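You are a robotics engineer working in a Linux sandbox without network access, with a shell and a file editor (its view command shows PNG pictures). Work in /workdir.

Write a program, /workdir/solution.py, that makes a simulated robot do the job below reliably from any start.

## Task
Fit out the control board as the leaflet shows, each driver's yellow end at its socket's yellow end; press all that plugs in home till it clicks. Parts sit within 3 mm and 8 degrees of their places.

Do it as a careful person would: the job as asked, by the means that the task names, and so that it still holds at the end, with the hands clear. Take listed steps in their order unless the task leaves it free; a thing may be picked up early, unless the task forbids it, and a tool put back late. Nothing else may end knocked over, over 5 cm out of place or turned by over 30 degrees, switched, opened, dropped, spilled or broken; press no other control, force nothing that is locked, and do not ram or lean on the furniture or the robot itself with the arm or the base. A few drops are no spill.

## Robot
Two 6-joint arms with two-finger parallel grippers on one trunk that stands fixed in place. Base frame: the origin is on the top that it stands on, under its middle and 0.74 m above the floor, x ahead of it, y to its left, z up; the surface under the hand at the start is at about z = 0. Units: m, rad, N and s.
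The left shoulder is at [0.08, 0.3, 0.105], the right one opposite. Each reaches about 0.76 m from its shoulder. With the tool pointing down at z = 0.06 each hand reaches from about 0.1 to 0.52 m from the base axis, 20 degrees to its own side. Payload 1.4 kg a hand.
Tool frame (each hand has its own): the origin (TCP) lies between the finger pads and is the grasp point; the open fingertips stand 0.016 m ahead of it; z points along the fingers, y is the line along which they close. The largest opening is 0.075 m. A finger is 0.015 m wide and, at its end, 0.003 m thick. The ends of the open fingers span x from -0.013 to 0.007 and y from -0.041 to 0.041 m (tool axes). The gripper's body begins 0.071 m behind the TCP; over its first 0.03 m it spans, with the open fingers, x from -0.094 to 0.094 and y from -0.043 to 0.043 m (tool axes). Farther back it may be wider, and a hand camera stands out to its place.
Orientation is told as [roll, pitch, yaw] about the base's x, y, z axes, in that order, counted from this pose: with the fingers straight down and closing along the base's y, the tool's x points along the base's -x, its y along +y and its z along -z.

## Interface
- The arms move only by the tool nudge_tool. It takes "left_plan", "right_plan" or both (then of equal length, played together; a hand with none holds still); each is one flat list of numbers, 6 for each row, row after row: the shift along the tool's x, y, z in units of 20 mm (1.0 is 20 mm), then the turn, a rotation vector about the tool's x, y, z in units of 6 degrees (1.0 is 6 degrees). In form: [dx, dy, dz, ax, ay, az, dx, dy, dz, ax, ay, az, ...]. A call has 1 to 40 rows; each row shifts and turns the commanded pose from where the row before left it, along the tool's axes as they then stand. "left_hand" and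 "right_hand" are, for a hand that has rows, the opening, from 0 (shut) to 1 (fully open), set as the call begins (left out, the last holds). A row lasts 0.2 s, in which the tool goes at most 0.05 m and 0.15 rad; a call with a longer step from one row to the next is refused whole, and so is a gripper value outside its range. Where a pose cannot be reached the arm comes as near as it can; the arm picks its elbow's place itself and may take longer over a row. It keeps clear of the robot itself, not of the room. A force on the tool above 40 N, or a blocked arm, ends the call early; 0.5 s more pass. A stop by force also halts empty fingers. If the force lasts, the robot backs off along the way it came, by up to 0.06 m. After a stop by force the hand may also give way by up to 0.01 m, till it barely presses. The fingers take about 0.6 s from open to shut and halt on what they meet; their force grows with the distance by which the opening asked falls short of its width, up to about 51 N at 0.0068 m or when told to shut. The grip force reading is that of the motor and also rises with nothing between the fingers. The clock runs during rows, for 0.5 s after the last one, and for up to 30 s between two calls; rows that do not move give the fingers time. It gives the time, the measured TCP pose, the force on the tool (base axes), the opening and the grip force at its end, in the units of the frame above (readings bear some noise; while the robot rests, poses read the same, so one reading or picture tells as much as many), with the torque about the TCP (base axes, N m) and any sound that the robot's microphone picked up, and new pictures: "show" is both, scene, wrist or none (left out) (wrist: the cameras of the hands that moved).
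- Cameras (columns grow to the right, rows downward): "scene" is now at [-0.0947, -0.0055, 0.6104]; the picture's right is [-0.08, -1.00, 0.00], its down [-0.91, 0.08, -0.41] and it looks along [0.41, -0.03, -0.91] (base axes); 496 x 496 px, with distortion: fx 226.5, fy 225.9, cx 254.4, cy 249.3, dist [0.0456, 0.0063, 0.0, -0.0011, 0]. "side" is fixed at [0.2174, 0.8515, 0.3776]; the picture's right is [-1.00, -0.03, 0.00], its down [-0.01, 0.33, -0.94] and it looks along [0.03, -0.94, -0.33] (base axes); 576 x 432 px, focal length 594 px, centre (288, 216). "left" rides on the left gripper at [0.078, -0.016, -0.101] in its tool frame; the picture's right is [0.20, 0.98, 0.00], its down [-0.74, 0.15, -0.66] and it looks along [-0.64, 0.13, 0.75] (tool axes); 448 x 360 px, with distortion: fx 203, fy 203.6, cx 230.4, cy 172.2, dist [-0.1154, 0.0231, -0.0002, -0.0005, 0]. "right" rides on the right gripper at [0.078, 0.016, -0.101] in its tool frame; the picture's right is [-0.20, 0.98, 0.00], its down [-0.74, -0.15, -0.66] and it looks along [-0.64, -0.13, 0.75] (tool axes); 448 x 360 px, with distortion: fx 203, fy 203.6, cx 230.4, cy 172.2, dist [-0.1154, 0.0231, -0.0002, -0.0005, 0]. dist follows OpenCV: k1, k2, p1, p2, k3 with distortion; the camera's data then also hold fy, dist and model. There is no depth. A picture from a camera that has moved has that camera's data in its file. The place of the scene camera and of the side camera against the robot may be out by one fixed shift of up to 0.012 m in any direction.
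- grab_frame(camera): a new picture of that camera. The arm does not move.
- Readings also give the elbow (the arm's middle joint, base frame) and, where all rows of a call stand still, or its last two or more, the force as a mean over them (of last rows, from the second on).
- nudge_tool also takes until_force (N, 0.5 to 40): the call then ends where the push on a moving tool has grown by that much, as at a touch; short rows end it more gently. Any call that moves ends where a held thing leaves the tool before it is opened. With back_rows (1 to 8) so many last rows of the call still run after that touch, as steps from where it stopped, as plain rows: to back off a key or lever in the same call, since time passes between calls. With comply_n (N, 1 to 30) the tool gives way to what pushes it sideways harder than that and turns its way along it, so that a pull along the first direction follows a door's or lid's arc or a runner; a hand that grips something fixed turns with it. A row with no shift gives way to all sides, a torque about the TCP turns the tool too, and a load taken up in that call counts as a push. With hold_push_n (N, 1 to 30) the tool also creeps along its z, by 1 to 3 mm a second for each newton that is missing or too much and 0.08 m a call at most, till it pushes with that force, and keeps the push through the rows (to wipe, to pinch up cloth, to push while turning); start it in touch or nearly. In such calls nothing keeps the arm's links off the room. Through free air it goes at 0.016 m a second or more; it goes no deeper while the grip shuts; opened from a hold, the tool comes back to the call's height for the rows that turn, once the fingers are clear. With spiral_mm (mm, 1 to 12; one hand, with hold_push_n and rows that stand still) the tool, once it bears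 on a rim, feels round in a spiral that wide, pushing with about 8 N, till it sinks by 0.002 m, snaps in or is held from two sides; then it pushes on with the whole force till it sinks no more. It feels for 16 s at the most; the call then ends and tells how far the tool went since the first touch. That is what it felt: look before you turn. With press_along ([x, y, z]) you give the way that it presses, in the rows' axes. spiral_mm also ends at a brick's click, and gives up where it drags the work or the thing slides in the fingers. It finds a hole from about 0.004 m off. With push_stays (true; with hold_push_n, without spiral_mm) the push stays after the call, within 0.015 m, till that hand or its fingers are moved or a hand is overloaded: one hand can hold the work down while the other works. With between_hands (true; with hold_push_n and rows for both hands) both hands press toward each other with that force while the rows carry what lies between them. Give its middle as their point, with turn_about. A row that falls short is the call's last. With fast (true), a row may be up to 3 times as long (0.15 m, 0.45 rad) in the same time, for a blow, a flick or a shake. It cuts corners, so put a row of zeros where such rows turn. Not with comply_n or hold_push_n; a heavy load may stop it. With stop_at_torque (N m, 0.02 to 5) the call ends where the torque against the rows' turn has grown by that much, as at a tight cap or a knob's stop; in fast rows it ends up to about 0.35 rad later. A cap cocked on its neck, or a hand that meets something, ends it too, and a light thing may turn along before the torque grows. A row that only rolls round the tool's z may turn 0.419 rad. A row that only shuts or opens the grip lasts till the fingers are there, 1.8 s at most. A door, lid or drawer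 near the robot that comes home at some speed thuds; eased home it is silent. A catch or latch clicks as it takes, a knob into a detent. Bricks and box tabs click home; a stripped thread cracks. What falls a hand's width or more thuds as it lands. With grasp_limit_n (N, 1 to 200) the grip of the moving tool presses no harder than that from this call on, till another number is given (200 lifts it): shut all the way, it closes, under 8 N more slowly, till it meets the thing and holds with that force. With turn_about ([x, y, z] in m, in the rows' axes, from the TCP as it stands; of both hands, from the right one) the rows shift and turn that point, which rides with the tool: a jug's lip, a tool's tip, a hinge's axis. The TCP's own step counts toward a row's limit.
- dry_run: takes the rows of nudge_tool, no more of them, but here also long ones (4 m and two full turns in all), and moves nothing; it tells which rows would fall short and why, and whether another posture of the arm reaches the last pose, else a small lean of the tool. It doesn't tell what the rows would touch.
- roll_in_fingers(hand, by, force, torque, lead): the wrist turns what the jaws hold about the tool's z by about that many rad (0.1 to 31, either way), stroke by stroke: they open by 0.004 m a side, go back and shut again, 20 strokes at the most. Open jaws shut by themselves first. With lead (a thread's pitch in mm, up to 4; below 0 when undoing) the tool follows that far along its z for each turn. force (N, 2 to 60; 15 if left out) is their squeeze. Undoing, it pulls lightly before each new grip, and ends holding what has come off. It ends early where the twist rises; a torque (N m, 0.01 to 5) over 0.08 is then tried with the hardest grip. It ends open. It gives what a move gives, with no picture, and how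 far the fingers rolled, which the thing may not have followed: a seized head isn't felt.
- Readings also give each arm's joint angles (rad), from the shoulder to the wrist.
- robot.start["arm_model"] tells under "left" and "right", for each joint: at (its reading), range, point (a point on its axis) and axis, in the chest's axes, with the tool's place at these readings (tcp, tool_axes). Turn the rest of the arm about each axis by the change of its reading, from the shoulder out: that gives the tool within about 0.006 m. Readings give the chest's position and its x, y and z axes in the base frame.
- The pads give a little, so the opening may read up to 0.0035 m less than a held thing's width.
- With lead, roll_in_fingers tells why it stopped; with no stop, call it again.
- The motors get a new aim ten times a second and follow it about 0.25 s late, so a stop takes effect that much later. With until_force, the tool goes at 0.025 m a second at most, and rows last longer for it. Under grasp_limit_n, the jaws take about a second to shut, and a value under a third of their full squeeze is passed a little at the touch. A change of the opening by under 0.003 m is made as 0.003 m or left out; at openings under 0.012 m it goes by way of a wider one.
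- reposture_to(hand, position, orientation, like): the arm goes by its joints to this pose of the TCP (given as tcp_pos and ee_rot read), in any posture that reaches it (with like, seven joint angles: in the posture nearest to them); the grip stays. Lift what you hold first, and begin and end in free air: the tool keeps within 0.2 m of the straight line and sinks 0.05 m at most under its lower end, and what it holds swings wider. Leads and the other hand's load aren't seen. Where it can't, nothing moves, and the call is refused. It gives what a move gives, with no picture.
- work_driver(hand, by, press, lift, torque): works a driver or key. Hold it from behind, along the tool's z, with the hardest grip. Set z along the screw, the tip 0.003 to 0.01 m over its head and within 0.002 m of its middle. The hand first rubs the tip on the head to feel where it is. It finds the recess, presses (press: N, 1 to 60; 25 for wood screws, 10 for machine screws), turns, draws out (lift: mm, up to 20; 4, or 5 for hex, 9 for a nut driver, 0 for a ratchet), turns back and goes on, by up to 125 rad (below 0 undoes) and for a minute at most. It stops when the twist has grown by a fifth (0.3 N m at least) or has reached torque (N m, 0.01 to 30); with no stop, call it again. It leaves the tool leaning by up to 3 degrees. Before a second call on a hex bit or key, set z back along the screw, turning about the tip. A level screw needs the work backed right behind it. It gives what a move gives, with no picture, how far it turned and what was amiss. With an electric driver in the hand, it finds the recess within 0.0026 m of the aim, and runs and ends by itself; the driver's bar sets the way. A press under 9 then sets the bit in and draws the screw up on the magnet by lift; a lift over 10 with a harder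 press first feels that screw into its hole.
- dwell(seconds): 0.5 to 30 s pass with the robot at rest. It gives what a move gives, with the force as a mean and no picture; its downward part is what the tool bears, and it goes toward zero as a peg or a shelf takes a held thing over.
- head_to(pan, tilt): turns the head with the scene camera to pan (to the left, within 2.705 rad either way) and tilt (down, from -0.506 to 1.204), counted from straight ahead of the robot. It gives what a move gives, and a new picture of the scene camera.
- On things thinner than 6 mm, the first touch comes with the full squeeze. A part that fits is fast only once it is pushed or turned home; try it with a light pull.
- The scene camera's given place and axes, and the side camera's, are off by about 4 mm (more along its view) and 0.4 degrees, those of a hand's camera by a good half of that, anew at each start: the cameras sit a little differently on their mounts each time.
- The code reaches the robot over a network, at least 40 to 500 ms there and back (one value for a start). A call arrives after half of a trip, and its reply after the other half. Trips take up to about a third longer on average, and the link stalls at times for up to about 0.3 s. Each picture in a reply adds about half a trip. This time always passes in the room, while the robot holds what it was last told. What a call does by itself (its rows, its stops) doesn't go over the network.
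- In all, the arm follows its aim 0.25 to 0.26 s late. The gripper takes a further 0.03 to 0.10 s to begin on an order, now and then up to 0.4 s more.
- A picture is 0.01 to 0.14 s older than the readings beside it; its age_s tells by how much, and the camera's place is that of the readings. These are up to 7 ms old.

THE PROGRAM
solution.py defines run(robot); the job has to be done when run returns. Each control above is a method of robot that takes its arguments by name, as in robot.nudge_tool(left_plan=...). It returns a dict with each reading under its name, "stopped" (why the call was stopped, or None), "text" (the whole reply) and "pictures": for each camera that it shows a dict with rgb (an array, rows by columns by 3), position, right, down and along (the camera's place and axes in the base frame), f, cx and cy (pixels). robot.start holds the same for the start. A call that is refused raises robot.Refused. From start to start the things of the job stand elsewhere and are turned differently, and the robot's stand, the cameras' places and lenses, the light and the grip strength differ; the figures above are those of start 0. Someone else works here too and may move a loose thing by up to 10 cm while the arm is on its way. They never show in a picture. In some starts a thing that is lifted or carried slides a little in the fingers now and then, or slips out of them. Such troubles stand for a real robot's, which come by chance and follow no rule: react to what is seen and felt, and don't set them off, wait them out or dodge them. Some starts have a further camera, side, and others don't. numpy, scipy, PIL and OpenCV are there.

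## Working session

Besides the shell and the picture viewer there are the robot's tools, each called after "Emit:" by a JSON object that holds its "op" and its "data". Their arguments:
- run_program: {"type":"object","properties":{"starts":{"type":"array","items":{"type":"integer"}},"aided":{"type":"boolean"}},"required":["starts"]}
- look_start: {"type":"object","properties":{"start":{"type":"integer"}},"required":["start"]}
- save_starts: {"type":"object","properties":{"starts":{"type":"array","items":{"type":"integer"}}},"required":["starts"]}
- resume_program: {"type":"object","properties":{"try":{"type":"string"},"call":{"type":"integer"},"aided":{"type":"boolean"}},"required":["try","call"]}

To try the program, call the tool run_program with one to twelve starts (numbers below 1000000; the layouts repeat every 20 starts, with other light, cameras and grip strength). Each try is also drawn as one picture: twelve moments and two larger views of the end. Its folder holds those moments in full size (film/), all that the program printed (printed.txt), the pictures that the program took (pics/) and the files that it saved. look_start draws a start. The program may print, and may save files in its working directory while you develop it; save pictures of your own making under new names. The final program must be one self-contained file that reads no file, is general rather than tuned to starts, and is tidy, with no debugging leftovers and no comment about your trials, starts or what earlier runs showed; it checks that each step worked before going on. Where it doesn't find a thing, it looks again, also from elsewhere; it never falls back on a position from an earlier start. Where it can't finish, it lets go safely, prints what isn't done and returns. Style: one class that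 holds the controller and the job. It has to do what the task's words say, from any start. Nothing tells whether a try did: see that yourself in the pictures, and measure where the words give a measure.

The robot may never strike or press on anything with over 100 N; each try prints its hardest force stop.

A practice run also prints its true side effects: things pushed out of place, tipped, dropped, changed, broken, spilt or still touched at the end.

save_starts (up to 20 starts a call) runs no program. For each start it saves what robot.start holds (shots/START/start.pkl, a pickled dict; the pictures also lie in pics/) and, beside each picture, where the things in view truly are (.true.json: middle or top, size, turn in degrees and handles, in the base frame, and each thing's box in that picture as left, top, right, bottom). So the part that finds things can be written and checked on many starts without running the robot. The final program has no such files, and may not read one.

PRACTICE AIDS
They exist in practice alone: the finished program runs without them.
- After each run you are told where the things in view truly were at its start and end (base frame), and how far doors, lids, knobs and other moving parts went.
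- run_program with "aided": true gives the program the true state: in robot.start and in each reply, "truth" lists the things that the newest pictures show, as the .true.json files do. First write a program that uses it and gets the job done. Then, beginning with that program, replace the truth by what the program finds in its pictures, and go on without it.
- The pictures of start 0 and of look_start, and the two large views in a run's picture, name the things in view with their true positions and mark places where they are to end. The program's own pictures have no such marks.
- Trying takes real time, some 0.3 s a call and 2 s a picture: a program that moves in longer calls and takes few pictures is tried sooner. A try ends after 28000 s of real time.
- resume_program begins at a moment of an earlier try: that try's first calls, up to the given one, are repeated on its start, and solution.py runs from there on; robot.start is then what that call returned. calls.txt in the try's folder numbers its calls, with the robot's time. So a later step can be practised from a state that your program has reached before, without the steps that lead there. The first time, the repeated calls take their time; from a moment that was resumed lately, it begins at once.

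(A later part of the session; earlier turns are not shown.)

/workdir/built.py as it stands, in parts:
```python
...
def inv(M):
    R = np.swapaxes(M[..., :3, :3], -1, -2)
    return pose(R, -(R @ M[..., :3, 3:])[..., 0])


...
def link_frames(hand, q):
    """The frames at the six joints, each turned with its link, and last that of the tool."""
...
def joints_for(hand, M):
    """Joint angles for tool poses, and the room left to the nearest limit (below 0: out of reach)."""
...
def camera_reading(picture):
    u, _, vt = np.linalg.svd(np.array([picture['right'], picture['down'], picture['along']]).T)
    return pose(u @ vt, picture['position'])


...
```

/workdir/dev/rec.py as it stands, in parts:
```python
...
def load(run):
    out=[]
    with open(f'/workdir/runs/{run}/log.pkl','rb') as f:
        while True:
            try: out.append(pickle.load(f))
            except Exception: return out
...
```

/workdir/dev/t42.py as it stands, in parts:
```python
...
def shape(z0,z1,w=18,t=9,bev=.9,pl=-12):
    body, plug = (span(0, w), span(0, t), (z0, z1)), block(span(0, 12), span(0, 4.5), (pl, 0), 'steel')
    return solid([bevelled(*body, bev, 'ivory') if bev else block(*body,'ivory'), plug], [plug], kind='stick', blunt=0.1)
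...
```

View /workdir/v/a.png

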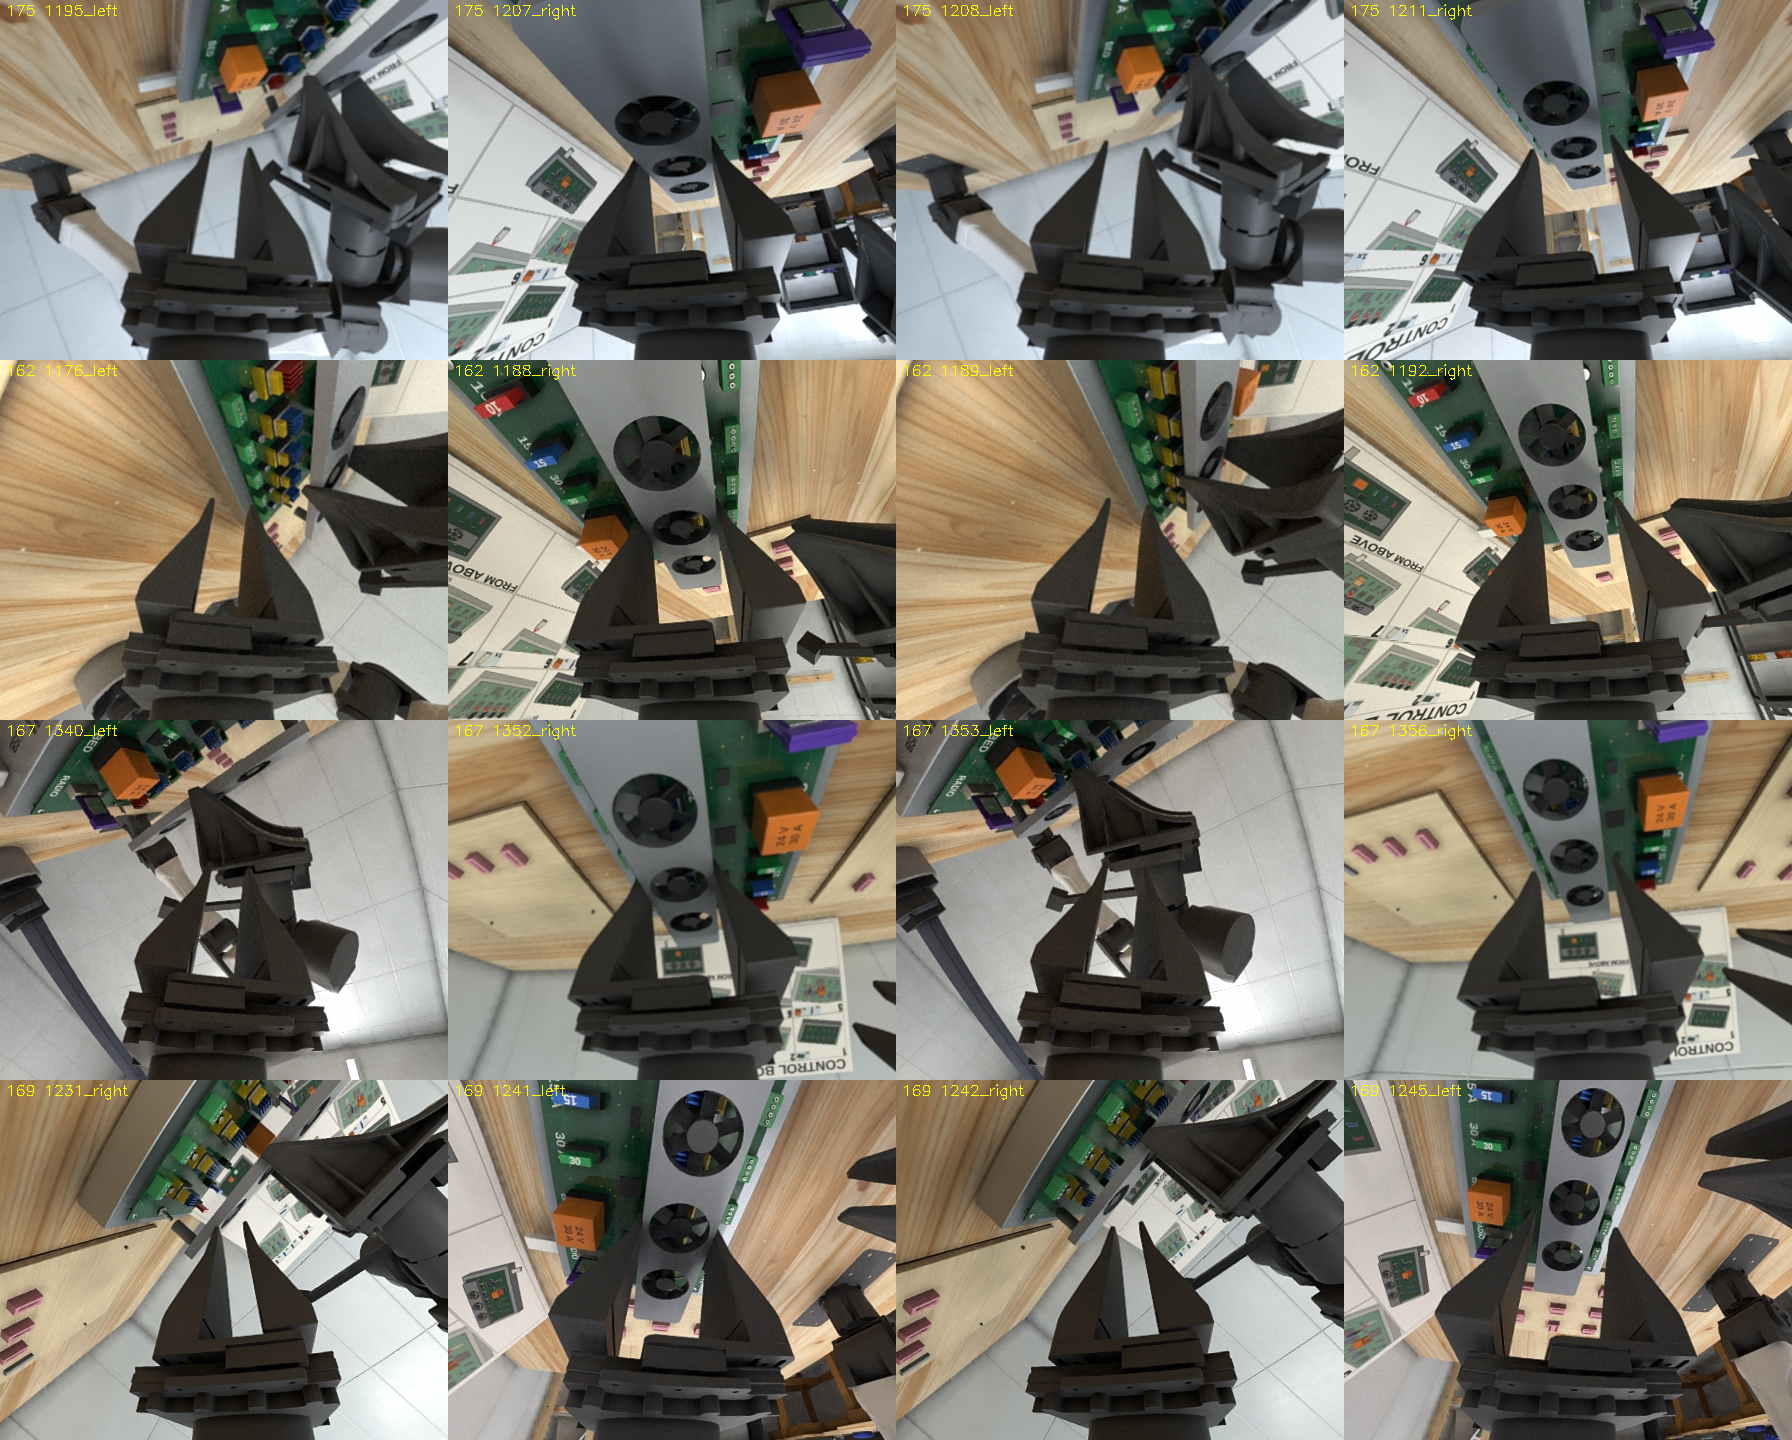

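```bash
cd /workdir; python3 - <<'E'
import glob,cv2,numpy as np
rows=[]
for s,names in ((175,['1081_left','1084_right','1088_right','1110_left']),(175,['1130_left','1187_right','1189_right','1193_right']),(169,['1142_left','1145_right','1148_right','1223_right']),(169,['1226_left','1229_left','1201_right','1204_left'])):
    ims=[]
    for n in names:
        p=f'runs/034_start{s}/pics/{n}.png'
        im=cv2.resize(cv2.imread(p),(448,360)); cv2.putText(im,str(s)+' '+n,(5,15),0,0.5,(0,255,255),1); ims.append(im)
    rows.append(np.hstack(ims))
cv2.imwrite('v/a.png',np.vstack(rows))
E
```

```text
(no output)
```

View /workdir/v/a.png

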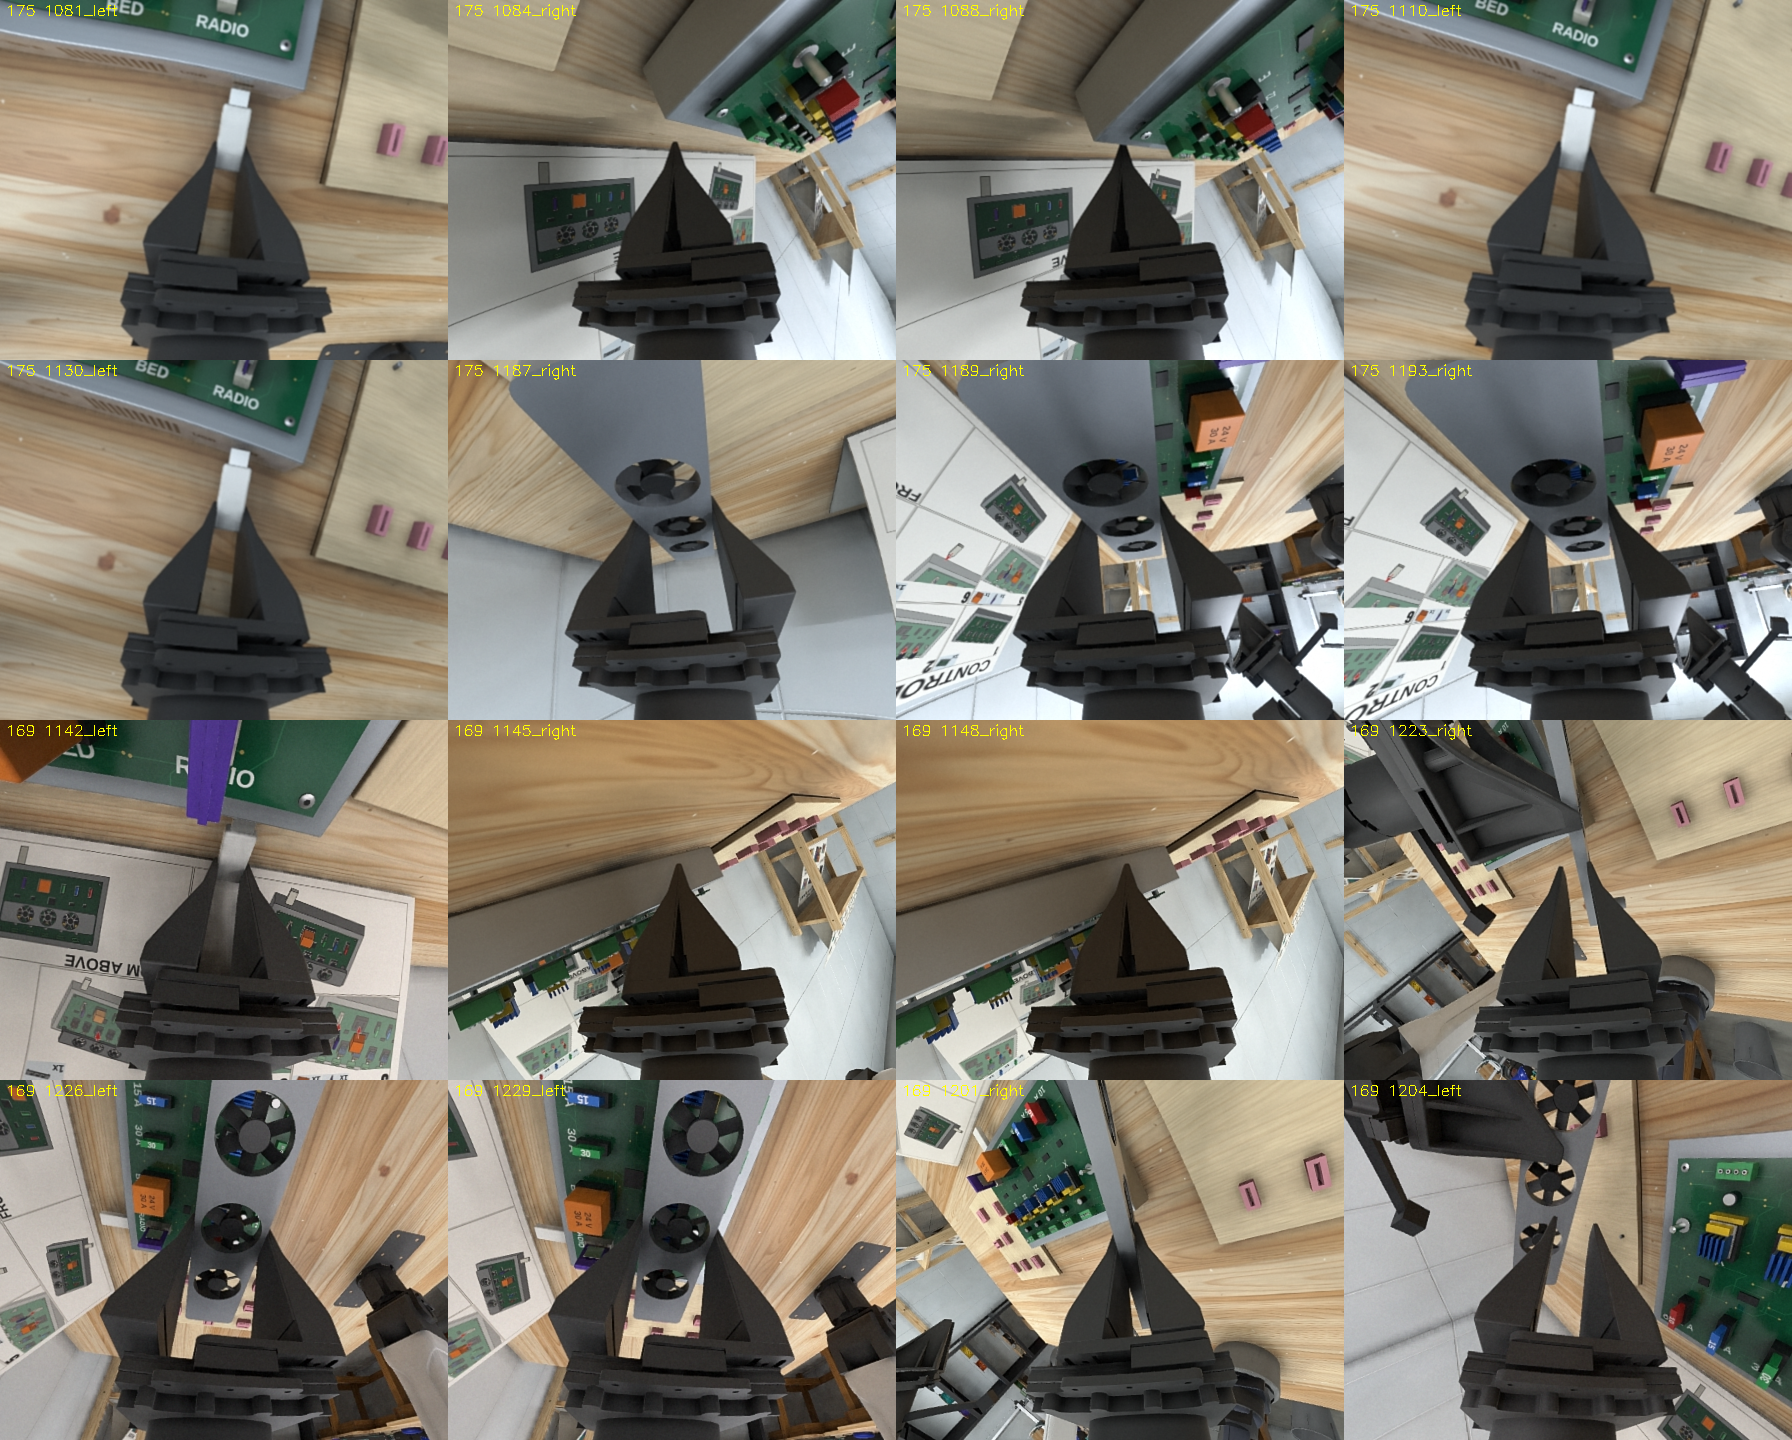

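```bash
cd /workdir; python3 - <<'E'
import glob,cv2,numpy as np
def z(s,n,x,y,r=70):
    im=cv2.imread(f'runs/034_start{s}/pics/{n}.png'); y=min(max(y,r),im.shape[0]-r); x=min(max(x,r),im.shape[1]-r)
    im=cv2.resize(im[y-r:y+r,x-r:x+r],(448,448),interpolation=cv2.INTER_CUBIC); im=(255*(im/255.)**0.7).astype(np.uint8); cv2.putText(im,str(s)+' '+n,(5,15),0,0.5,(0,255,255),1); return im
rows=[[z(175,'1084_right',370,120),z(175,'1077_scene',250,240,50),z(161,'721_right',225,150,50),z(161,'722_left',225,140,50)],
[z(161,n,225,135,50) for n in ('729_right','764_right','780_right','802_right')],
[z(161,'827_right',225,135,50),z(161,'834_right',215,115,50),z(161,'828_left',230,75,50),z(161,'803_left',230,75,50)]]
cv2.imwrite('v/a.png',np.vstack([np.hstack(r) for r in rows]))
E
```

```text
(no output)
```

View /workdir/v/a.png

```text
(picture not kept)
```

```bash
cd /workdir; cat src/f_motion.py
```

```text
from e_filter import *

# ---------------------------------------------------------------- for moving

JOINT_WEIGHTS = np.array([1, 1, 1, 0.7, 0.7, 0.45])
REST = {hand: np.array([0.35 * SIDE[hand], -0.6, 1.75, 1.3, 0, 0]) for hand in HANDS}
STILL = [0.0] * 6
BACKING = 4  # The least force with which a hand backs the control board.
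LEVEL_STRAIN, MOST_STRAIN = 0.1, 0.15  # How far an aim may lie beyond the tool in a level push, and in any push.


def bent(hand, q, bend):
    """Aims that lie beyond a posture by a bend, or by as much of it as the arm takes without halting."""
    far = norm((tool_at(hand, q + bend) - tool_at(hand, q))[:3, 3])
    return np.clip(q + bend / max(1, far / LEVEL_STRAIN), JOINT_LOW + 0.02, JOINT_HIGH - 0.02)


class Job(Job):
    # ------------------------------------------------------------ moving

    def held(self, hand):
        return next((t for t in self.things if t.holder == hand), None)

    def walls(self, hand=None, without=()):
        """All that a hand must keep clear of; with no hand, the same without the arms."""
        shapes = [(TABLE, np.eye(4)), (STAND, np.eye(4))] + self.fences
        shapes += self.arm_shapes(OTHER[hand]) if hand else []
        shapes += [(t.shape, self.where(t)) for t in self.things
                   if t.X is not None and t not in without and t.holder not in set(HANDS) - {OTHER.get(hand)}]
        return joined([walls_of(*shape) for shape in shapes])

    def room(self, hand, q, walls, opening=None, load=True, beyond=0.03):
        """How far an arm, its hand and its load stay off the walls at these joint readings."""
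        frames, balls, part = self.links(hand, q), self.balls[hand], self.held(hand)
        points, radii = balls.points + balls.sides * (self.opening[hand] if opening is None else opening), balls.radii
        if load and part:
            points, radii = np.r_[points, carry(part.X, part.shape.skin)], np.pad(radii, (0, len(part.shape.skin)))
        room = clearance(walls, carry(frames[..., -1, :, :], points), radii, beyond)
        for link, centres, radius in ARM_BALLS:
            room = np.minimum(room, clearance(walls, carry(frames[..., link, :, :], centres), radius, beyond))
        camera = carry(inv(frames[..., 1, :, :]) @ frames[..., -1, :, :], self.mounts[hand][:3, 3])
        return np.minimum(room, norm(camera - np.clip(camera, 0, UPPER_ARM * Z_AXIS)) - 0.07)

    def nudge(self, hand, rows=STILL, opening=None, **options):
        if opening is not None:
            options[hand + '_hand'] = float(np.clip(opening / FULL_OPENING, 0, 1))
        try:
            self.note(self.robot.nudge_tool(**{hand + '_plan': np.ravel(rows).tolist()}, **options))
        except self.robot.Refused as refusal:
            raise Setback(f'a move was refused: {refusal}')
        for part in filter(None, map(self.held, HANDS)):
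            if self.opening[part.holder] < 0.0003:
                part.X = part.holder = None
                raise Setback(f'the {part.name} has slipped out of the fingers')
        return self.reply

    def follow(self, hand, q, **options):
        """Moves along joint readings that begin with the present ones; tells why it stopped early, if it did."""
        rows = rows_for(tool_at(hand, q))
        for first in range(0, len(rows), 40):
            stopped = self.nudge(hand, rows[first:first + 40], **options)['stopped']
            if stopped:
                return stopped
        return None

    def exert(self, hand, path, force=0):
        """Leads the joints' aims along a path, beyond what the tool touches. A backing hand meets the force."""
        backer, options = self.backer, {}
        if backer and backer.hand in self.aims:
            aim = bent(backer.hand, backer.touch, max(force - 3, BACKING) * backer.bend)
            aims = np.linspace(self.aims[backer.hand], aim, len(path))
            options[backer.hand + '_plan'] = rows_for(tool_at(backer.hand, aims)).ravel().tolist()
            self.aims[backer.hand] = aims[-1]
        self.aims[hand] = path[-1]
        stopped = self.follow(hand, path, **options)
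        if stopped:
            self.log('STOPPED', stopped)
            self.aims = {pressing: self.q[pressing] for pressing in self.aims}
        return stopped

    def leg(self, hand, start, end, step=0.04, turn=0.14):
        """Joint readings on the straight way between two postures, near enough to each other to be rows."""
        rows = rows_for(tool_at(hand, np.linspace(start, end, 11)))
        count = 10 * max(norm(rows[:, :3]).max() * 0.02 / step, norm(rows[:, 3:]).max() * np.radians(6) / turn)
        return np.linspace(start, end, int(count) + 2)

    def route(self, hand, goal, margin=0.022):
        """Postures that lead to the goal clear of everything, found on a lazily checked random roadmap."""
        walls, ends = self.walls(hand), np.array([self.q[hand], goal])
        end_room, end_tools = self.room(hand, ends, walls), self.links(hand, ends)[:, -1]

        def clear(q):
            corners = carry(self.links(hand, q)[:, -1], [TIP, (0.09, 0, -0.1), (-0.09, 0, -0.1)])
            away = norm(corners[:, None] - carry(end_tools, [TIP, (0.09, 0, -0.1), (-0.09, 0, -0.1)])).max(-1)
            return self.room(hand, q, walls) > np.minimum(margin, (end_room - 0.002 + 0.15 * away).min(1))

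        if clear(self.leg(hand, *ends, 0.012, 0.07)).all():
            return ends
        backed = [shifted(M, way * far) for M in end_tools for far in (0.03, 0.07)
                  for way in (Z_AXIS, -M[:3, 2], unit(Z_AXIS - M[:3, 2] + 1e-3))]
        backed, reach = self.joints(hand, np.array(backed))
        for spread in (0.35, 0.7):
            nodes = ends[0] + self.rng.random((120, 1)) * (ends[1] - ends[0]) + spread * self.rng.normal(size=(120, 6))
            nodes = np.r_[backed[reach > 0.03], np.clip(nodes, JOINT_LOW + 0.1, JOINT_HIGH - 0.1)]
            nodes = np.r_[ends, nodes[clear(nodes)][:60]]
            cost, checked = norm((nodes[:, None] - nodes) * JOINT_WEIGHTS) + 0.1, set()
            for _ in range(150):
                way = cheapest_way(cost)
                if way is None:
                    break
                for a, b in sorted(set(zip(way, way[1:])) - checked):
                    if not clear(self.leg(hand, nodes[a], nodes[b], 0.012, 0.07)).all():
                        cost[a, b] = cost[b, a] = np.inf
                        break
                    checked.add((a, b))
                else:
                    return nodes[way]
        return None

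    def travel(self, hand, goal, postures=None):
        """Goes to a posture by a clear way."""
        for _ in range(2):
            postures = self.route(hand, goal) if postures is None else postures
            if postures is None:
                raise Setback(f'the {hand} hand finds no clear way')
            path = np.concatenate([self.leg(hand, a, b) for a, b in zip(postures, postures[1:])])
            stopped, postures = self.follow(hand, path), None
            if stopped:
                raise Setback(f'the {hand} hand was stopped: {stopped}')
            if norm(rows_for(tool_at(hand, np.array([self.q[hand], goal])))[0]) < 1:
                return
        raise Setback(f'the {hand} hand falls short of its goal')

    def rest(self, hand):
        """Takes a hand to its resting posture; if its way is barred, the other hand goes to rest first."""
        if norm(self.q[hand] - REST[hand]) > 0.2:
            postures = self.route(hand, REST[hand])
            if postures is None:
                self.travel(OTHER[hand], REST[OTHER[hand]])
            self.travel(hand, REST[hand], postures)

    def slide(self, hand, M, step=0.015, **options):
        """Moves the tool straight to a pose."""
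        q, _ = self.joints(hand, straight(self.tool(hand), M, step))
        return self.follow(hand, q, **options)

    def ease(self, hand):
        """Takes the push off a hand, and first off the other if this one backs it."""
        if self.backer and self.backer.hand == hand:
            self.ease(OTHER[hand])
            self.backer = None
        if hand in self.aims:
            step, turn = (0.01, 0.04) if self.backer else (0.02, 0.08)
            self.exert(hand, self.leg(hand, self.aims[hand], self.q[hand], step, turn))
            self.aims.pop(hand, None)

    def settle(self, hand, M, within=0.0005, tries=4):
        """Moves the tool straight to a pose and makes up for what its soft joints leave; tells how far off it ends."""
        miss, owed = gap(M, self.tool(hand), M[:3, 3]), np.zeros(6)
        for _ in range(tries):
            if norm(miss[:3]) + 0.02 * norm(miss[3:]) < within:
                break
            stopped = self.slide(hand, M)
            if stopped:
                raise Setback(f'the {hand} hand was stopped: {stopped}')
            miss = gap(M, self.tool(hand), M[:3, 3])
            owed = miss + owed * (miss[:3] @ owed[:3] > 0)
            if 0.0035 < norm(miss[:3]) < 0.7 * norm(owed[:3]) > 0.007:  # Something holds it off.
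                self.aims[hand] = self.joints(hand, twist(owed, M[:3, 3]) @ self.tool(hand))[0]
                self.ease(hand)
                self.log('blocked', hand, owed * 1e3)
                break
        self.log('settle', hand, _, miss * 1e3)
        return norm(miss[:3])

    def back_off(self, hand):
        """Takes the push off a hand and draws it away from what it is close to."""
        self.ease(hand)
        M, part, walls = self.tool(hand), self.held(hand), self.walls(hand)
        if self.room(hand, self.q[hand], walls) < 0.01:
            ways = unit([Z_AXIS, -M[:3, 2], Z_AXIS - 0.99 * M[:3, 2], self.where(part)[:3, 2] if part else Z_AXIS])
            paths = shifted(M, ways[:, None] * np.linspace(0.003, 0.03, 8)[:, None])
            q, reach = self.joints(hand, paths)
            self.slide(hand, paths[np.argmax(self.room(hand, q, walls).sum(1) - (reach.min(1) < 0)), -1])

    def rolled(self, directions):
        """Rotations whose z axes are these directions, each rolled by a random angle."""
        return facing(directions) @ spin(Z_AXIS, self.rng.uniform(-np.pi, np.pi, len(directions)))

    def showing(self, hand, q, part):
        """The share of a part that a hand's camera would see from a posture."""
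        view, lens = Record(name=hand, q={**self.q, hand: q}, opening=self.opening), self.lens[hand]
        X = inv(self.camera(view)) @ self.where(part)
        window = window_of(lens, carry(X, part.shape.verts), 1)
        seen, whole = ((render(lens, window, part.shape, X, others)[0] > 1).sum()
                       for others in (self.others(view, part), ()))
        return seen / (whole + 1)

    def viewpoint(self, hand, spot, near, far, cost, target=None, top=-0.6, count=4000):
        """Goes to a posture whose camera sees the spot; cost rates the directions and distances it is seen from."""
        side, distance = unit(self.rng.normal(size=(count, 3))), self.rng.uniform(near, far, count)
        ray = np.c_[self.rng.uniform(-0.5, 0.5, count), self.rng.uniform(top, -0.25, count), np.ones(count)]
        R = self.rolled(-side) @ np.swapaxes(facing(ray), 1, 2)
        q, reach = self.joints(hand, pose(R, spot + side * distance[:, None]) @ inv(self.mount(hand, self.state)))
        total = cost(side, distance) + 0.25 * norm((q - self.q[hand]) * JOINT_WEIGHTS)
        order = [k for k in np.argsort(total) if reach[k] > 0.08 and np.isfinite(total[k])]
        walls, screens = self.walls(hand), self.walls(hand, [target])
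        for first in range(0, len(order), 25):
            some = np.array(order[first:first + 25])
            along = np.geomspace(0.01 if target else 0.18 * distance[some], distance[some], 24).T
            sight = spot + side[some, None] * along[..., None]
            free = some[(self.room(hand, q[some], walls) > 0.02) & (clearance(screens, sight) > 0.002)]
            for k in [k for k in free[:8] if not target or self.showing(hand, q[k], target) > 0.35][:2]:
                postures = self.route(hand, q[k])
                if postures is not None:
                    self.travel(hand, q[k], postures)
                    return side[k]
        raise Setback(f'the {hand} camera cannot see the spot')
```

```bash
cd /workdir; cat runs/034_start161/pics/827_right.json; echo; sed -n 1,208p src/a_geometry.py | sed -n 95,208p
```

```text
{"position": [0.3461, -0.1638, 0.1888], "right": [-0.9986, -0.0023, -0.0531], "down": [-0.0358, 0.7687, 0.6387], "along": [0.0394, 0.6396, -0.7676], "f": 203.0, "cx": 230.4, "cy": 172.2, "fy": 203.6, "dist": [-0.1154, 0.0231, -0.0002, -0.0005, 0], "model": "radial", "age_s": 0.036}
    D = A @ inv(B)
    return np.concatenate([carry(D, pivot) - pivot, turn_of(D[..., :3, :3])], -1)


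def straight(A, B, step=0.03, turn=0.12):
    """Poses on the straight way from A to B."""
    d = gap(B, A, A[:3, 3])
    rows = max(1, int(np.ceil(max(norm(d[:3]) / step, norm(d[3:]) / turn))))
    return twist(np.linspace(0, 1, rows + 1)[:, None] * d, A[:3, 3]) @ A


def scatter(shift, turn, R=np.eye(3)):
    """Covariance of a twist with these deviations along the axes of R."""
    axes = np.kron(np.eye(2), R)
    return axes @ np.diag(np.r_[np.broadcast_to(shift, 3), np.broadcast_to(turn, 3)] ** 2) @ axes.T


def cheapest_way(cost):
    """The cheapest chain of at most six steps from node 0 to node 1, or None."""
    total, ways = cost[0].copy(), [[0, k] for k in range(len(cost))]
    for _ in range(5):
        longer = total[:, None] + cost
        ways = [ways[j] + [k] if longer[j, k] < total[k] else ways[k] for k, j in enumerate(longer.argmin(0))]
        total = np.minimum(total, longer.min(0))
    return ways[1] if np.isfinite(total[1]) else None


# ---------------------------------------------------------------- arms

HANDS = ('left', 'right')
OTHER = {'left': 'right', 'right': 'left'}
SIDE = {'left': 1, 'right': -1}
SHOULDER, UPPER_ARM, FOREARM, WRIST = 0.02, 0.264, 0.25224, 0.074
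TOOL = np.array([0.044, 0, 0.1663])
JOINT_AXES = np.array([Z_AXIS, Y_AXIS, Y_AXIS, Y_AXIS, X_AXIS, Z_AXIS])
LINKS = np.array([SHOULDER * X_AXIS, UPPER_ARM * Z_AXIS, FOREARM * Z_AXIS, WRIST * Z_AXIS, 0 * Z_AXIS, TOOL])
LINK_MASSES = np.array([0, 1.3, 0.9, 0.45, 0.35, 0.7])
JOINT_LOW = np.array([-2.5, -1.5359, 0.42, -1.2957, -1.45, -2.0595])
JOINT_HIGH = np.array([2.5, 2.0595, 2.8141, 1.7760, 1.45, 2.0595])
JOINT_STIFFNESS = np.array([80, 80, 80, 10, 10, 10])
FULL_OPENING = 0.075


def arm_base(hand):
    return np.array([0.06, 0.3 * SIDE[hand], 0.105])


def link_frames(hand, q):
    """The frames at the six joints, each turned with its link, and last that of the tool."""
    turns, M, frames = pose(rot(q[..., None] * JOINT_AXES)), pose(p=arm_base(hand)), []
    for k, link in enumerate(pose(p=LINKS)):
        frames.append(M @ turns[..., k, :, :])
        M = frames[-1] @ link
    return np.stack(frames + [M], -3)


def tool_at(hand, q):
    return link_frames(hand, q)[..., -1, :, :]


def joints_for(hand, M):
    """Joint angles for tool poses, and the room left to the nearest limit (below 0: out of reach)."""
    R = M[..., :3, :3]
    wrist, z = M[..., :3, 3] - R @ TOOL - arm_base(hand), R[..., 2]
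    swing = np.arctan2(wrist[..., 1], wrist[..., 0])
    c, s = np.cos(swing), np.sin(swing)
    pitch = np.arctan2(-c * z[..., 0] - s * z[..., 1], -z[..., 2]) + np.pi
    yaw = np.arcsin(np.clip(s * z[..., 0] - c * z[..., 1], -1, 1))
    axis = np.stack([c * np.cos(pitch), s * np.cos(pitch), -np.sin(pitch)], -1)
    roll = -np.arctan2((axis * R[..., 1]).sum(-1), (axis * R[..., 0]).sum(-1))
    out = norm(wrist[..., :2]) - SHOULDER - WRIST * np.sin(pitch)
    up = wrist[..., 2] - WRIST * np.cos(pitch)
    stretch = (out ** 2 + up ** 2 - UPPER_ARM ** 2 - FOREARM ** 2) / (2 * UPPER_ARM * FOREARM)
    elbow = np.arccos(np.clip(stretch, -1, 1))
    lift = np.arctan2(out, up) - np.arctan2(FOREARM * np.sin(elbow), UPPER_ARM + FOREARM * np.cos(elbow))
    q = np.stack([swing, lift, elbow, pitch - lift - elbow, yaw, roll], -1)
    return q, joint_room(q) - np.maximum(stretch - 1, 0)


def gravity_torques(hand, q):
    frames = link_frames(hand, q)
    joints = frames[..., :6, :3, 3]
    centres = joints + (frames[..., :6, :3, :3] @ (LINKS / 2)[..., None])[..., 0]
    moment = np.cumsum((centres * LINK_MASSES[:, None])[..., ::-1, :], -2)[..., ::-1, :]
    lever = moment - joints * np.cumsum(LINK_MASSES[::-1])[::-1, None]
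    axes = (frames[..., :6, :3, :3] @ JOINT_AXES[..., None])[..., 0]
    return 9.81 * (axes[..., 1] * lever[..., 0] - axes[..., 0] * lever[..., 1])


def strain(hand, q, point, force):
    """How far the joints' aims must lie beyond a posture for a point to press with a force."""
    frames = link_frames(hand, q)[..., :6, :3, :]
    axes = (frames[..., :3] @ JOINT_AXES[..., None])[..., 0]
    return np.cross(axes, point[..., None, :] - frames[..., 3]) @ force / JOINT_STIFFNESS


def joint_room(q):
    return np.minimum(q - JOINT_LOW, JOINT_HIGH - q).min(-1)


def rows_for(path):
    """The plan of nudge_tool that leads along tool poses."""
    steps = inv(path[:-1]) @ path[1:]
    return np.c_[steps[:, :3, 3] / 0.02, turn_of(steps[:, :3, :3]) / np.radians(6)]


def tool_reading(reply, hand):
    roll, pitch, yaw = reply[hand + '_ee_rot']
    return pose(spin(Z_AXIS, yaw) @ spin(Y_AXIS, pitch) @ spin(X_AXIS, roll) @ DOWN, reply[hand + '_tcp_pos'])


def camera_reading(picture):
    u, _, vt = np.linalg.svd(np.array([picture['right'], picture['down'], picture['along']]).T)
    return pose(u @ vt, picture['position'])
```

```bash
cd /workdir; cat src/j_handle.py
```

```text
from i_grasps import *

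# ---------------------------------------------------------------- for keeping track of a part

# How surely a part sits in the fingers, and how it may slip on the table, on the control board or in a hand.
IN_FINGERS = scatter([0.0012, 0.0004, 0.0012], [0.025, 0.07, 0.025])
SLIPS = {None: scatter([0.004, 0.004, 0.0003], [0.03, 0.03, 0.15]),
         'board': scatter([0.0015, 0.0015, 0.004], [0.1, 0.1, 0.06]),
         **dict.fromkeys(HANDS, scatter([0.003, 0.0003, 0.003], [0.02, 0.2, 0.02]))}
SOFTS = [(1.2, 4), (0.5, 3), (0, 4)]  # Blur and number of steps in the stages of a fit.
PLAIN = ('stick', 'relay')  # Parts that show little but their outline.


def support(fit, miss, cov):
    """The log likelihood of a fit, if the belief that it misses has this covariance."""
    pull, firm = fit.pull + fit.info @ miss, np.eye(6) + cov @ fit.info
    return (pull @ np.linalg.solve(firm, cov @ pull) - np.linalg.slogdet(firm)[1]) / 2


class Job(Job):
    # ------------------------------------------------------------ taking and passing a part

    def fit_part(self, part, view, belief, wide):
        """The best fit of a part within the belief, or within the wide one if that is clearly better."""
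        shape, others, held = part.shape, self.others(view, part), part.holder in HANDS
        grounds = [*BEDS, PAINT['pcb']]
        if shape.kind != 'bridge':
            grounds = grounds_round(view, belief.pivot, 1.5 * shape.radius)
        X, _, area = merit(view, shape, belief.X, others, grounds, 12)
        if area < (450 if shape.kind in PLAIN else 80):
            return None
        if shape.kind in PLAIN:
            fits = [trace(view, shape, others, prior, self.rng) for prior in [belief] + [wide] * 2 * int(area > 800)]
        else:
            fits = [align(view, shape, belief.X, others, belief, SOFTS[1:])]
            fits += [align(view, shape, start, others, wide, SOFTS) for start in (belief.X, X)]
        for fit in filter(None, fits):
            colour, fit.near = merit(view, shape, fit.X, others, grounds)[1] / area, fit is fits[0]
            if shape.kind in PLAIN:
                fit.value = fit.score + (0.05 + 8 / fit.length + 0.4 * held) * fit.near
                fit.there = fit.score + 2 * max(colour, 0) > 2.1 or held
            else:
                edges = fit.edges / area
                fit.value = colour + edges + (0.1 + 40 / area) * fit.near
                fit.there = max(colour + 0.5 * edges, edges + 0.3 * held) > 0.2 - 0.5 * fit.near
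            fit.words = 'area', int(area), 'colour', colour, 'values', np.array([f.value for f in fits if f and hasattr(f, 'value')])
        return max(filter(None, fits), key=lambda fit: (fit.there, fit.value), default=None)

    def sight_part(self, part, view):
        """Measures a part in a picture; tells whether it is there, or None if the picture cannot show it."""
        belief, size = self.belief(part, view), part.shape.radius / MM
        own, slip = belief.J[:, part.cells], SLIPS[part.holder]
        wide = Record(X=belief.X, pivot=belief.pivot, cov=belief.cov + own @ slip @ own.T)
        fit = self.fit_part(part, view, belief, wide)
        if fit is None:
            return None
        # A part's outline tells little of its distance and of how it leans toward the camera.
        lean = 2.2 if part.shape.kind in PLAIN else 0.8
        doubt = scatter([1e-4, 1e-4, norm(belief.pivot) / size], np.array([lean, lean, 0.15]) / size,
                        facing(belief.pivot))
        fit.pull, fit.info = (np.linalg.solve(np.eye(6) + fit.info @ doubt, term) for term in (fit.pull, fit.info))
        miss = gap(fit.X, belief.X, belief.pivot)
        odds = support(fit, miss, wide.cov) - support(fit, miss, belief.cov)
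        self.log('part', part.name, part.holder, view.name, 'near' if fit.near else 'wide', fit.there, *fit.words, 'miss', miss * 1e3, 'odds', odds)
        if fit.there:
            self.loosen(part, slip * (not fit.near and odds > (-1 if part.shape.kind in PLAIN else 4)))
            self.fuse(part, view, fit, belief.pivot)
        return bool(fit.there)

    def look(self, hand, part):
        """Measures the boards and a part with a hand's camera; tells whether control board and part were seen."""
        view = self.snap(hand)
        board = self.sight_board(view)
        for tray in self.trays.values():
            self.sight_large(tray, view)
        there = self.sight_part(part, view)
        self.shown(view, part)
        return Record(view=view, board=board, part=there)

    def watch(self, part):
        """Brings the free hand's camera to see a held part from another side; tells whether it could."""
        hand, spot, axis = OTHER[part.holder], self.where(part)[:3, 3], self.where(part)[:3, 2] * [1, 1, 0]
        own = unit(carry(self.tool(part.holder), self.mounts[part.holder][:3, 3]) - spot)

        def cost(side, far):
            behind = np.maximum(side @ axis, 0) * (part.shape.kind == 'stick')
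            return 3 * ((side @ own) ** 2 + (side[:, 2] - 0.45) ** 2 + behind) + 10 * far

        try:
            self.viewpoint(hand, spot, 0.11, 0.3, cost, part, -0.72, 12000)
        except Setback:
            return False
        return True

    def approach(self, hand, M, away):
        """Goes to a pose that lies off M by a move, or by as much of it as the arm can reach."""
        q, reach = self.joints(hand, shifted(M, np.linspace(0, 1, 8)[:, None] * away))
        if reach[0] < 0:
            raise Setback(f'the {hand} hand cannot reach there')
        self.travel(hand, q[np.cumprod(reach[1:] > 0.03).sum()])

    def fingers(self, hand, opening):
        self.nudge(hand, STILL, opening)

    def withdraw(self, hand, width, distance):
        """Opens the fingers and draws them back; the robot may halt once as the thing leaves them."""
        self.fingers(hand, wide_of(width))
        M = backed(self.tool(hand), distance)
        if self.slide(hand, M):
            self.slide(hand, M)

    def check_grasp(self, hand, part, grasp):
        """Gives up a grasp that no longer suits the part as it is now seen; else tells how much room it leaves."""
        q, reach = self.joints(hand, self.where(part) @ grasp.G)
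        openings = np.array([grasp.width, wide_of(grasp.width)])[:, None, None]
        room = self.room(hand, q, self.walls(hand, [part]), openings, False).min()
        self.log('grasp', hand, 'reach', reach, 'room', room * 1e3)
        if reach < 0.01 or room < (-0.0005 if part.holder in HANDS else -0.0035):
            raise Setback(f'the {hand} hand has no room to take the {part.name}')
        return room

    def take(self, hand, part, grasp):
        """Brings open fingers round a part, looking at it on the way, and shuts them."""
        self.trying = hand, grasp.G
        depth = min(TIP[2] - carry(inv(grasp.G), part.shape.verts)[:, 2].min(), 0.025)
        self.fingers(hand, wide_of(grasp.width))
        M = backed(self.where(part) @ grasp.G, depth + 0.004)
        self.approach(hand, M, -0.026 * M[:3, 2])
        for back in (depth + 0.004, depth + 0.004, 0):
            if self.look(hand, part).part is False and part.holder not in HANDS:
                self.forget(part)
                raise Setback(f'the {part.name} is not where it was')
            tight = self.check_grasp(hand, part, grasp) < 0.004 and part.holder not in HANDS
            self.settle(hand, backed(self.where(part) @ grasp.G, back))
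        off = gap(inv(self.tool(hand)) @ self.where(part), inv(grasp.G), np.zeros(3))
        if norm(off[:3] * ([0.8, 0.8, 0.45] if tight else 1)) > 0.003:
            raise Setback(f'the {hand} hand is held off the {part.name}')
        self.fingers(hand, 0)
        self.log('shut', hand, self.opening[hand] * 1e3, grasp.width * 1e3, self.reply[hand + '_gripper_force'], off[:3] * 1e3)
        if not -grasp.give < self.opening[hand] - grasp.width < 0.002 or self.opening[hand] < 0.0004:
            self.fingers(hand, wide_of(grasp.width))
            self.back_off(hand)
            if part.holder not in HANDS:
                self.forget(part)
            raise Setback(f'the {hand} hand has missed the {part.name}')
        off *= [1, 0, 0.5, 0, 1, 0]  # The fingers centre the part, and may have been stopped by what it lies on.
        self.place(part, twist(off, np.zeros(3)) @ inv(grasp.G), IN_FINGERS + np.diag(off * off), hand)
        part.grasp = grasp

    def wedged(self, part, view):
        """Whether a picture shows that the radio card has taken its holder along."""
        X, others = inv(self.camera(view)) @ self.where(part), self.others(view, things=[part])
        _, pink, area = merit(view, CARD_HOLDER, X, others, BEDS[:3], 2)
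        self.log('WEDGED', pink / (area + 1), area)
        return pink > area + 50

    def pick(self, hand, part, grasp):
        self.rest(OTHER[hand])
        lift = self.lift_of(part)
        self.take(hand, part, grasp)
        M = self.tool(hand)
        self.settle(hand, shifted(M, lift), tries=1)
        view = self.look(hand, part).view
        if part.shape.kind == 'radio' and self.wedged(part, view):
            self.settle(hand, M, tries=2)
            self.let_go(part, None)
            raise Setback(f'the {part.name} is wedged in its holder')

    def meeting(self, part, grasp, count=20000):
        """A posture for the hand that holds a part, in which the other can take it."""
        giver, taker = part.holder, OTHER[part.holder]
        turns = self.rolled(self.rng.normal(size=(count, 3)))
        M = pose(turns, self.rng.uniform((0.2, -0.12, 0.12), (0.38, 0.12, 0.27), (count, 3)))
        N = M @ part.X @ grasp.G
        keep = (joints_for(giver, M)[1] > 0.1) & (joints_for(taker, N)[1] > 0.1)
        (a, reach_a), (b, reach_b) = (self.joints(hand, np.array([T[keep], backed(T[keep], 0.055)]))
                                      for hand, T in ((giver, M), (taker, N)))
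        cost = 3 * pinch_cost(np.minimum(reach_a, reach_b).min(0), 0.35)
        cost += 0.2 * norm((a[0] - self.q[giver]) * JOINT_WEIGHTS) + 3 * M[keep, 2, 3]
        walls = self.walls(None)
        for k in np.argsort(cost)[:600]:
            if min(self.room(giver, a[:, k], walls).min(), self.room(taker, b[:, k], walls).min()) < 0.025:
                continue
            arms = [self.arm_shapes(hand, Record(q={hand: q[0, k]}, opening=self.opening))[:-1]
                    for hand, q in ((giver, a), (taker, b))]
            if all(self.room(hand, q[:, k], joined([walls_of(*link) for link in arm])).min() > 0.025
                   for hand, q, arm in zip((taker, giver), (b, a), arms)):
                return a[0, k]
        raise Setback('the hands find no place to meet')

    def hand_over(self, part, grasp):
        """The free hand takes a held part, and gives it back if it has pinched a finger of the giver along with it."""
        giver, taker, X, given = part.holder, OTHER[part.holder], part.X, part.grasp
        self.take(taker, part, grasp)
        still = self.tool(taker)
        self.withdraw(giver, given.width, 0.045)
        if norm((self.tool(taker) - still)[:3, 3]) > 0.012:
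            self.slide(giver, backed(self.tool(giver), -0.045))
            self.fingers(giver, 0)
            self.place(part, X, 2 * IN_FINGERS, giver)
            part.grasp = given
            self.withdraw(taker, grasp.width, 0.035)
            raise Setback(f'the {taker} hand has pinched a finger of the other')

    def pass_on(self, part, grasp):
        giver, taker = part.holder, OTHER[part.holder]
        self.trying = taker, grasp.G
        self.rest(taker)
        self.travel(giver, self.meeting(part, grasp))
        self.look(giver, part)
        if self.watch(part):
            self.look(taker, part)
        self.check_grasp(taker, part, grasp)
        self.hand_over(part, grasp)
        for hand in (taker, giver):
            self.look(hand, part)
        self.rest(giver)

    def set_down(self, part, count=4000):
        """Lays a held part on a free spot of the table or of a parts board."""
        hand, shape = part.holder, part.shape
        R = self.rolled(0.4 * self.rng.normal(size=(count, 3)) - Z_AXIS)
        X = pose(R @ part.X[:3, :3])
        spots = np.c_[self.rng.uniform((0.17, -0.4), (0.45, 0.4), (count, 2)), self.rng.choice([0, 0.009], count)]
        points, own = carry(X, shape.verts), carry(X @ inv(part.X), hand_shape(hand, wide_of(part.grasp.width)).verts)
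        drop = np.maximum(points[..., 2].min(1) - own[..., 2].min(1), 0) + 0.002
        X = shifted(X, spots - np.c_[points.mean(1)[:, :2], points[..., 2].min(1) - drop])
        M = X @ inv(part.X)
        q, reach = self.joints(hand, np.array([M, backed(M, 0.035), shifted(M, 0.04 * Z_AXIS)]))
        flat = (X[:, 2, :3] @ shape.ups.T).max(1)
        cost = pinch_cost(reach.min(0), 0.3) + 3 * norm(spots - (0.3, 0, 0)) + 200 * drop - 3 * flat
        walls, floors = self.walls(None), self.floors()
        free = (reach.min(0) > 0.06) & (clearance(walls, spots[:, None] + 0.004 * Z_AXIS) > 0.003)
        for k in [k for k in np.argsort(cost) if free[k]][:600]:
            patch = np.c_[carry(X[k], shape.skin)[:, :2], np.full(len(shape.skin), spots[k, 2])]
            around = (patch + 0.012 * np.array([X_AXIS, -X_AXIS, Y_AXIS, -Y_AXIS])[:, None]).reshape(-1, 3)
            if (clearance(walls, around + 0.004 * Z_AXIS) > 0 > clearance(floors, patch[:, None] - 0.002 * Z_AXIS).max()
                    and self.room(hand, q[:, k], walls, wide_of(part.grasp.width), False).min() > 0.001):
                self.rest(OTHER[hand])
                self.travel(hand, q[2, k])
                self.settle(hand, M[k], 0.001)
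                self.let_go(part, None)
                self.forget(part)
                self.shunned.clear()
                return
        raise Setback(f'there is no free spot for the {part.name}')

    def shift(self, part):
        """Moves a part that cannot be gripped properly where it lies to a free spot."""
        rough = self.rough_grasps(part)
        options = [(hand, self.picks(hand, part, rough)) for hand in HANDS]
        for hand, grasps in sorted(options, key=lambda option: cheapest(option[1])):
            if len(grasps.cost):
                self.pick(hand, part, some(grasps, grasps.cost.argmin()))
                return self.set_down(part)
        self.forget(part)
        raise Setback(f'no hand can take the {part.name}')

    def let_go(self, part, holder):
        """Opens the fingers round a part that the table or the control board bears, and draws them back."""
        hand = part.holder
        self.release(part, holder)
        self.withdraw(hand, part.grasp.width, 0.035)

    def release(self, part, holder):
        self.place(part, (inv(self.board.X) if holder else np.eye(4)) @ self.where(part), scatter(0.001, 0.04), holder)

    def shown(self, view, part):
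        pass
```

```bash
cd /workdir; python3 - <<'E'
import sys,json,numpy as np
sys.path.insert(0,'.')
import built as B
np.set_printoptions(precision=3,suppress=True)
def cam(n): return B.camera_reading(json.load(open(f'runs/034_start161/pics/{n}.json')))
# mount from start
import pickle,glob
print([k for k in dir(B) if 'MOUNT' in k.upper()])
R=np.array([[-0.20,0.98,0],[-0.74,-0.15,-0.66],[-0.64,-0.13,0.75]]).T
mr=B.camera_reading(dict(right=R[:,0],down=R[:,1],along=R[:,2],position=[0.078,0.016,-0.101]))
ml=B.camera_reading(dict(right=[0.2,0.98,0],down=[-0.74,0.15,-0.66],along=[-0.64,0.13,0.75],position=[0.078,-0.016,-0.101]))
for n in '726_right 729_right 764_right 780_right 802_right 827_right 834_right 768_left 781_left 803_left 828_left'.split():
    h=n.split('_')[1]; M=cam(n)@B.inv(mr if h=='right' else ml); q,r=B.joints_for(h,M); print(n,M[:3,3],M[:3,2],q,r)
    if n in('827_right','828_left'): print(B.link_frames(h,q)[:,:3,3])
E
grep -l "" runs/02[0-7]_start*/printed.txt | wc -l; grep -h -A1 "SEAT" runs/02[0-7]_start*/printed.txt | grep -v '^--' | head -60
```

```text
['MOUNT']
726_right [ 0.35  -0.088  0.123] [ 0.027  0.007 -1.   ] [ 0.743  0.397  1.114  1.606  0.013 -1.027] 0.1698177375087837
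729_right [ 0.351 -0.091  0.09 ] [ 0.035 -0.005 -0.999] [ 0.741  0.395  1.253  1.471  0.027 -1.026] 0.30540954545547727
764_right [ 0.351 -0.091  0.083] [ 0.038  0.007 -0.999] [ 0.737  0.39   1.283  1.436  0.02  -1.026] 0.339979950692306
780_right [ 0.351 -0.088  0.084] [ 0.043 -0.03  -0.999] [ 0.756  0.417  1.25   1.464  0.052 -1.002] 0.31169563744829776
802_right [ 0.351 -0.09   0.083] [ 0.044 -0.026 -0.999] [ 0.752  0.409  1.263  1.456  0.049 -1.021] 0.3202564947706854
827_right [ 0.352 -0.087  0.086] [ 0.053 -0.023 -0.998] [ 0.76   0.409  1.251  1.459  0.054 -1.014] 0.31723600145114905
[[ 0.06  -0.3    0.105]
 [ 0.074 -0.286  0.105]
 [ 0.151 -0.214  0.347]
 [ 0.333 -0.041  0.325]
 [ 0.334 -0.04   0.251]
 [ 0.334 -0.04   0.251]
 [ 0.352 -0.087  0.086]]
834_right [ 0.341 -0.083  0.087] [-0.054 -0.047 -0.997] [ 0.761  0.478  1.149  1.587 -0.004 -1.016] 0.18943101781733573
768_left [ 0.255 -0.003  0.163] [ 0.37  -0.847 -0.381] [-1.089 -0.489  2.412  0.04   0.065  1.691] 0.3688946732729268
781_left [ 0.255 -0.003  0.163] [ 0.369 -0.847 -0.383] [-1.09  -0.488  2.412  0.04   0.065  1.69 ] 0.36904573882064473
803_left [ 0.255 -0.003  0.161] [ 0.369 -0.846 -0.384] [-1.091 -0.487  2.415  0.038  0.063  1.69 ] 0.36903346541742277
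828_left [ 0.255 -0.003  0.161] [ 0.368 -0.846 -0.385] [-1.092 -0.486  2.416  0.038  0.063  1.691] 0.3689089434769479
[[ 0.06   0.3    0.105]
 [ 0.069  0.282  0.105]
 [ 0.012  0.392  0.338]
 [ 0.121  0.182  0.25 ]
 [ 0.153  0.122  0.221]
 [ 0.153  0.122  0.221]
 [ 0.255 -0.003  0.161]]
79
```

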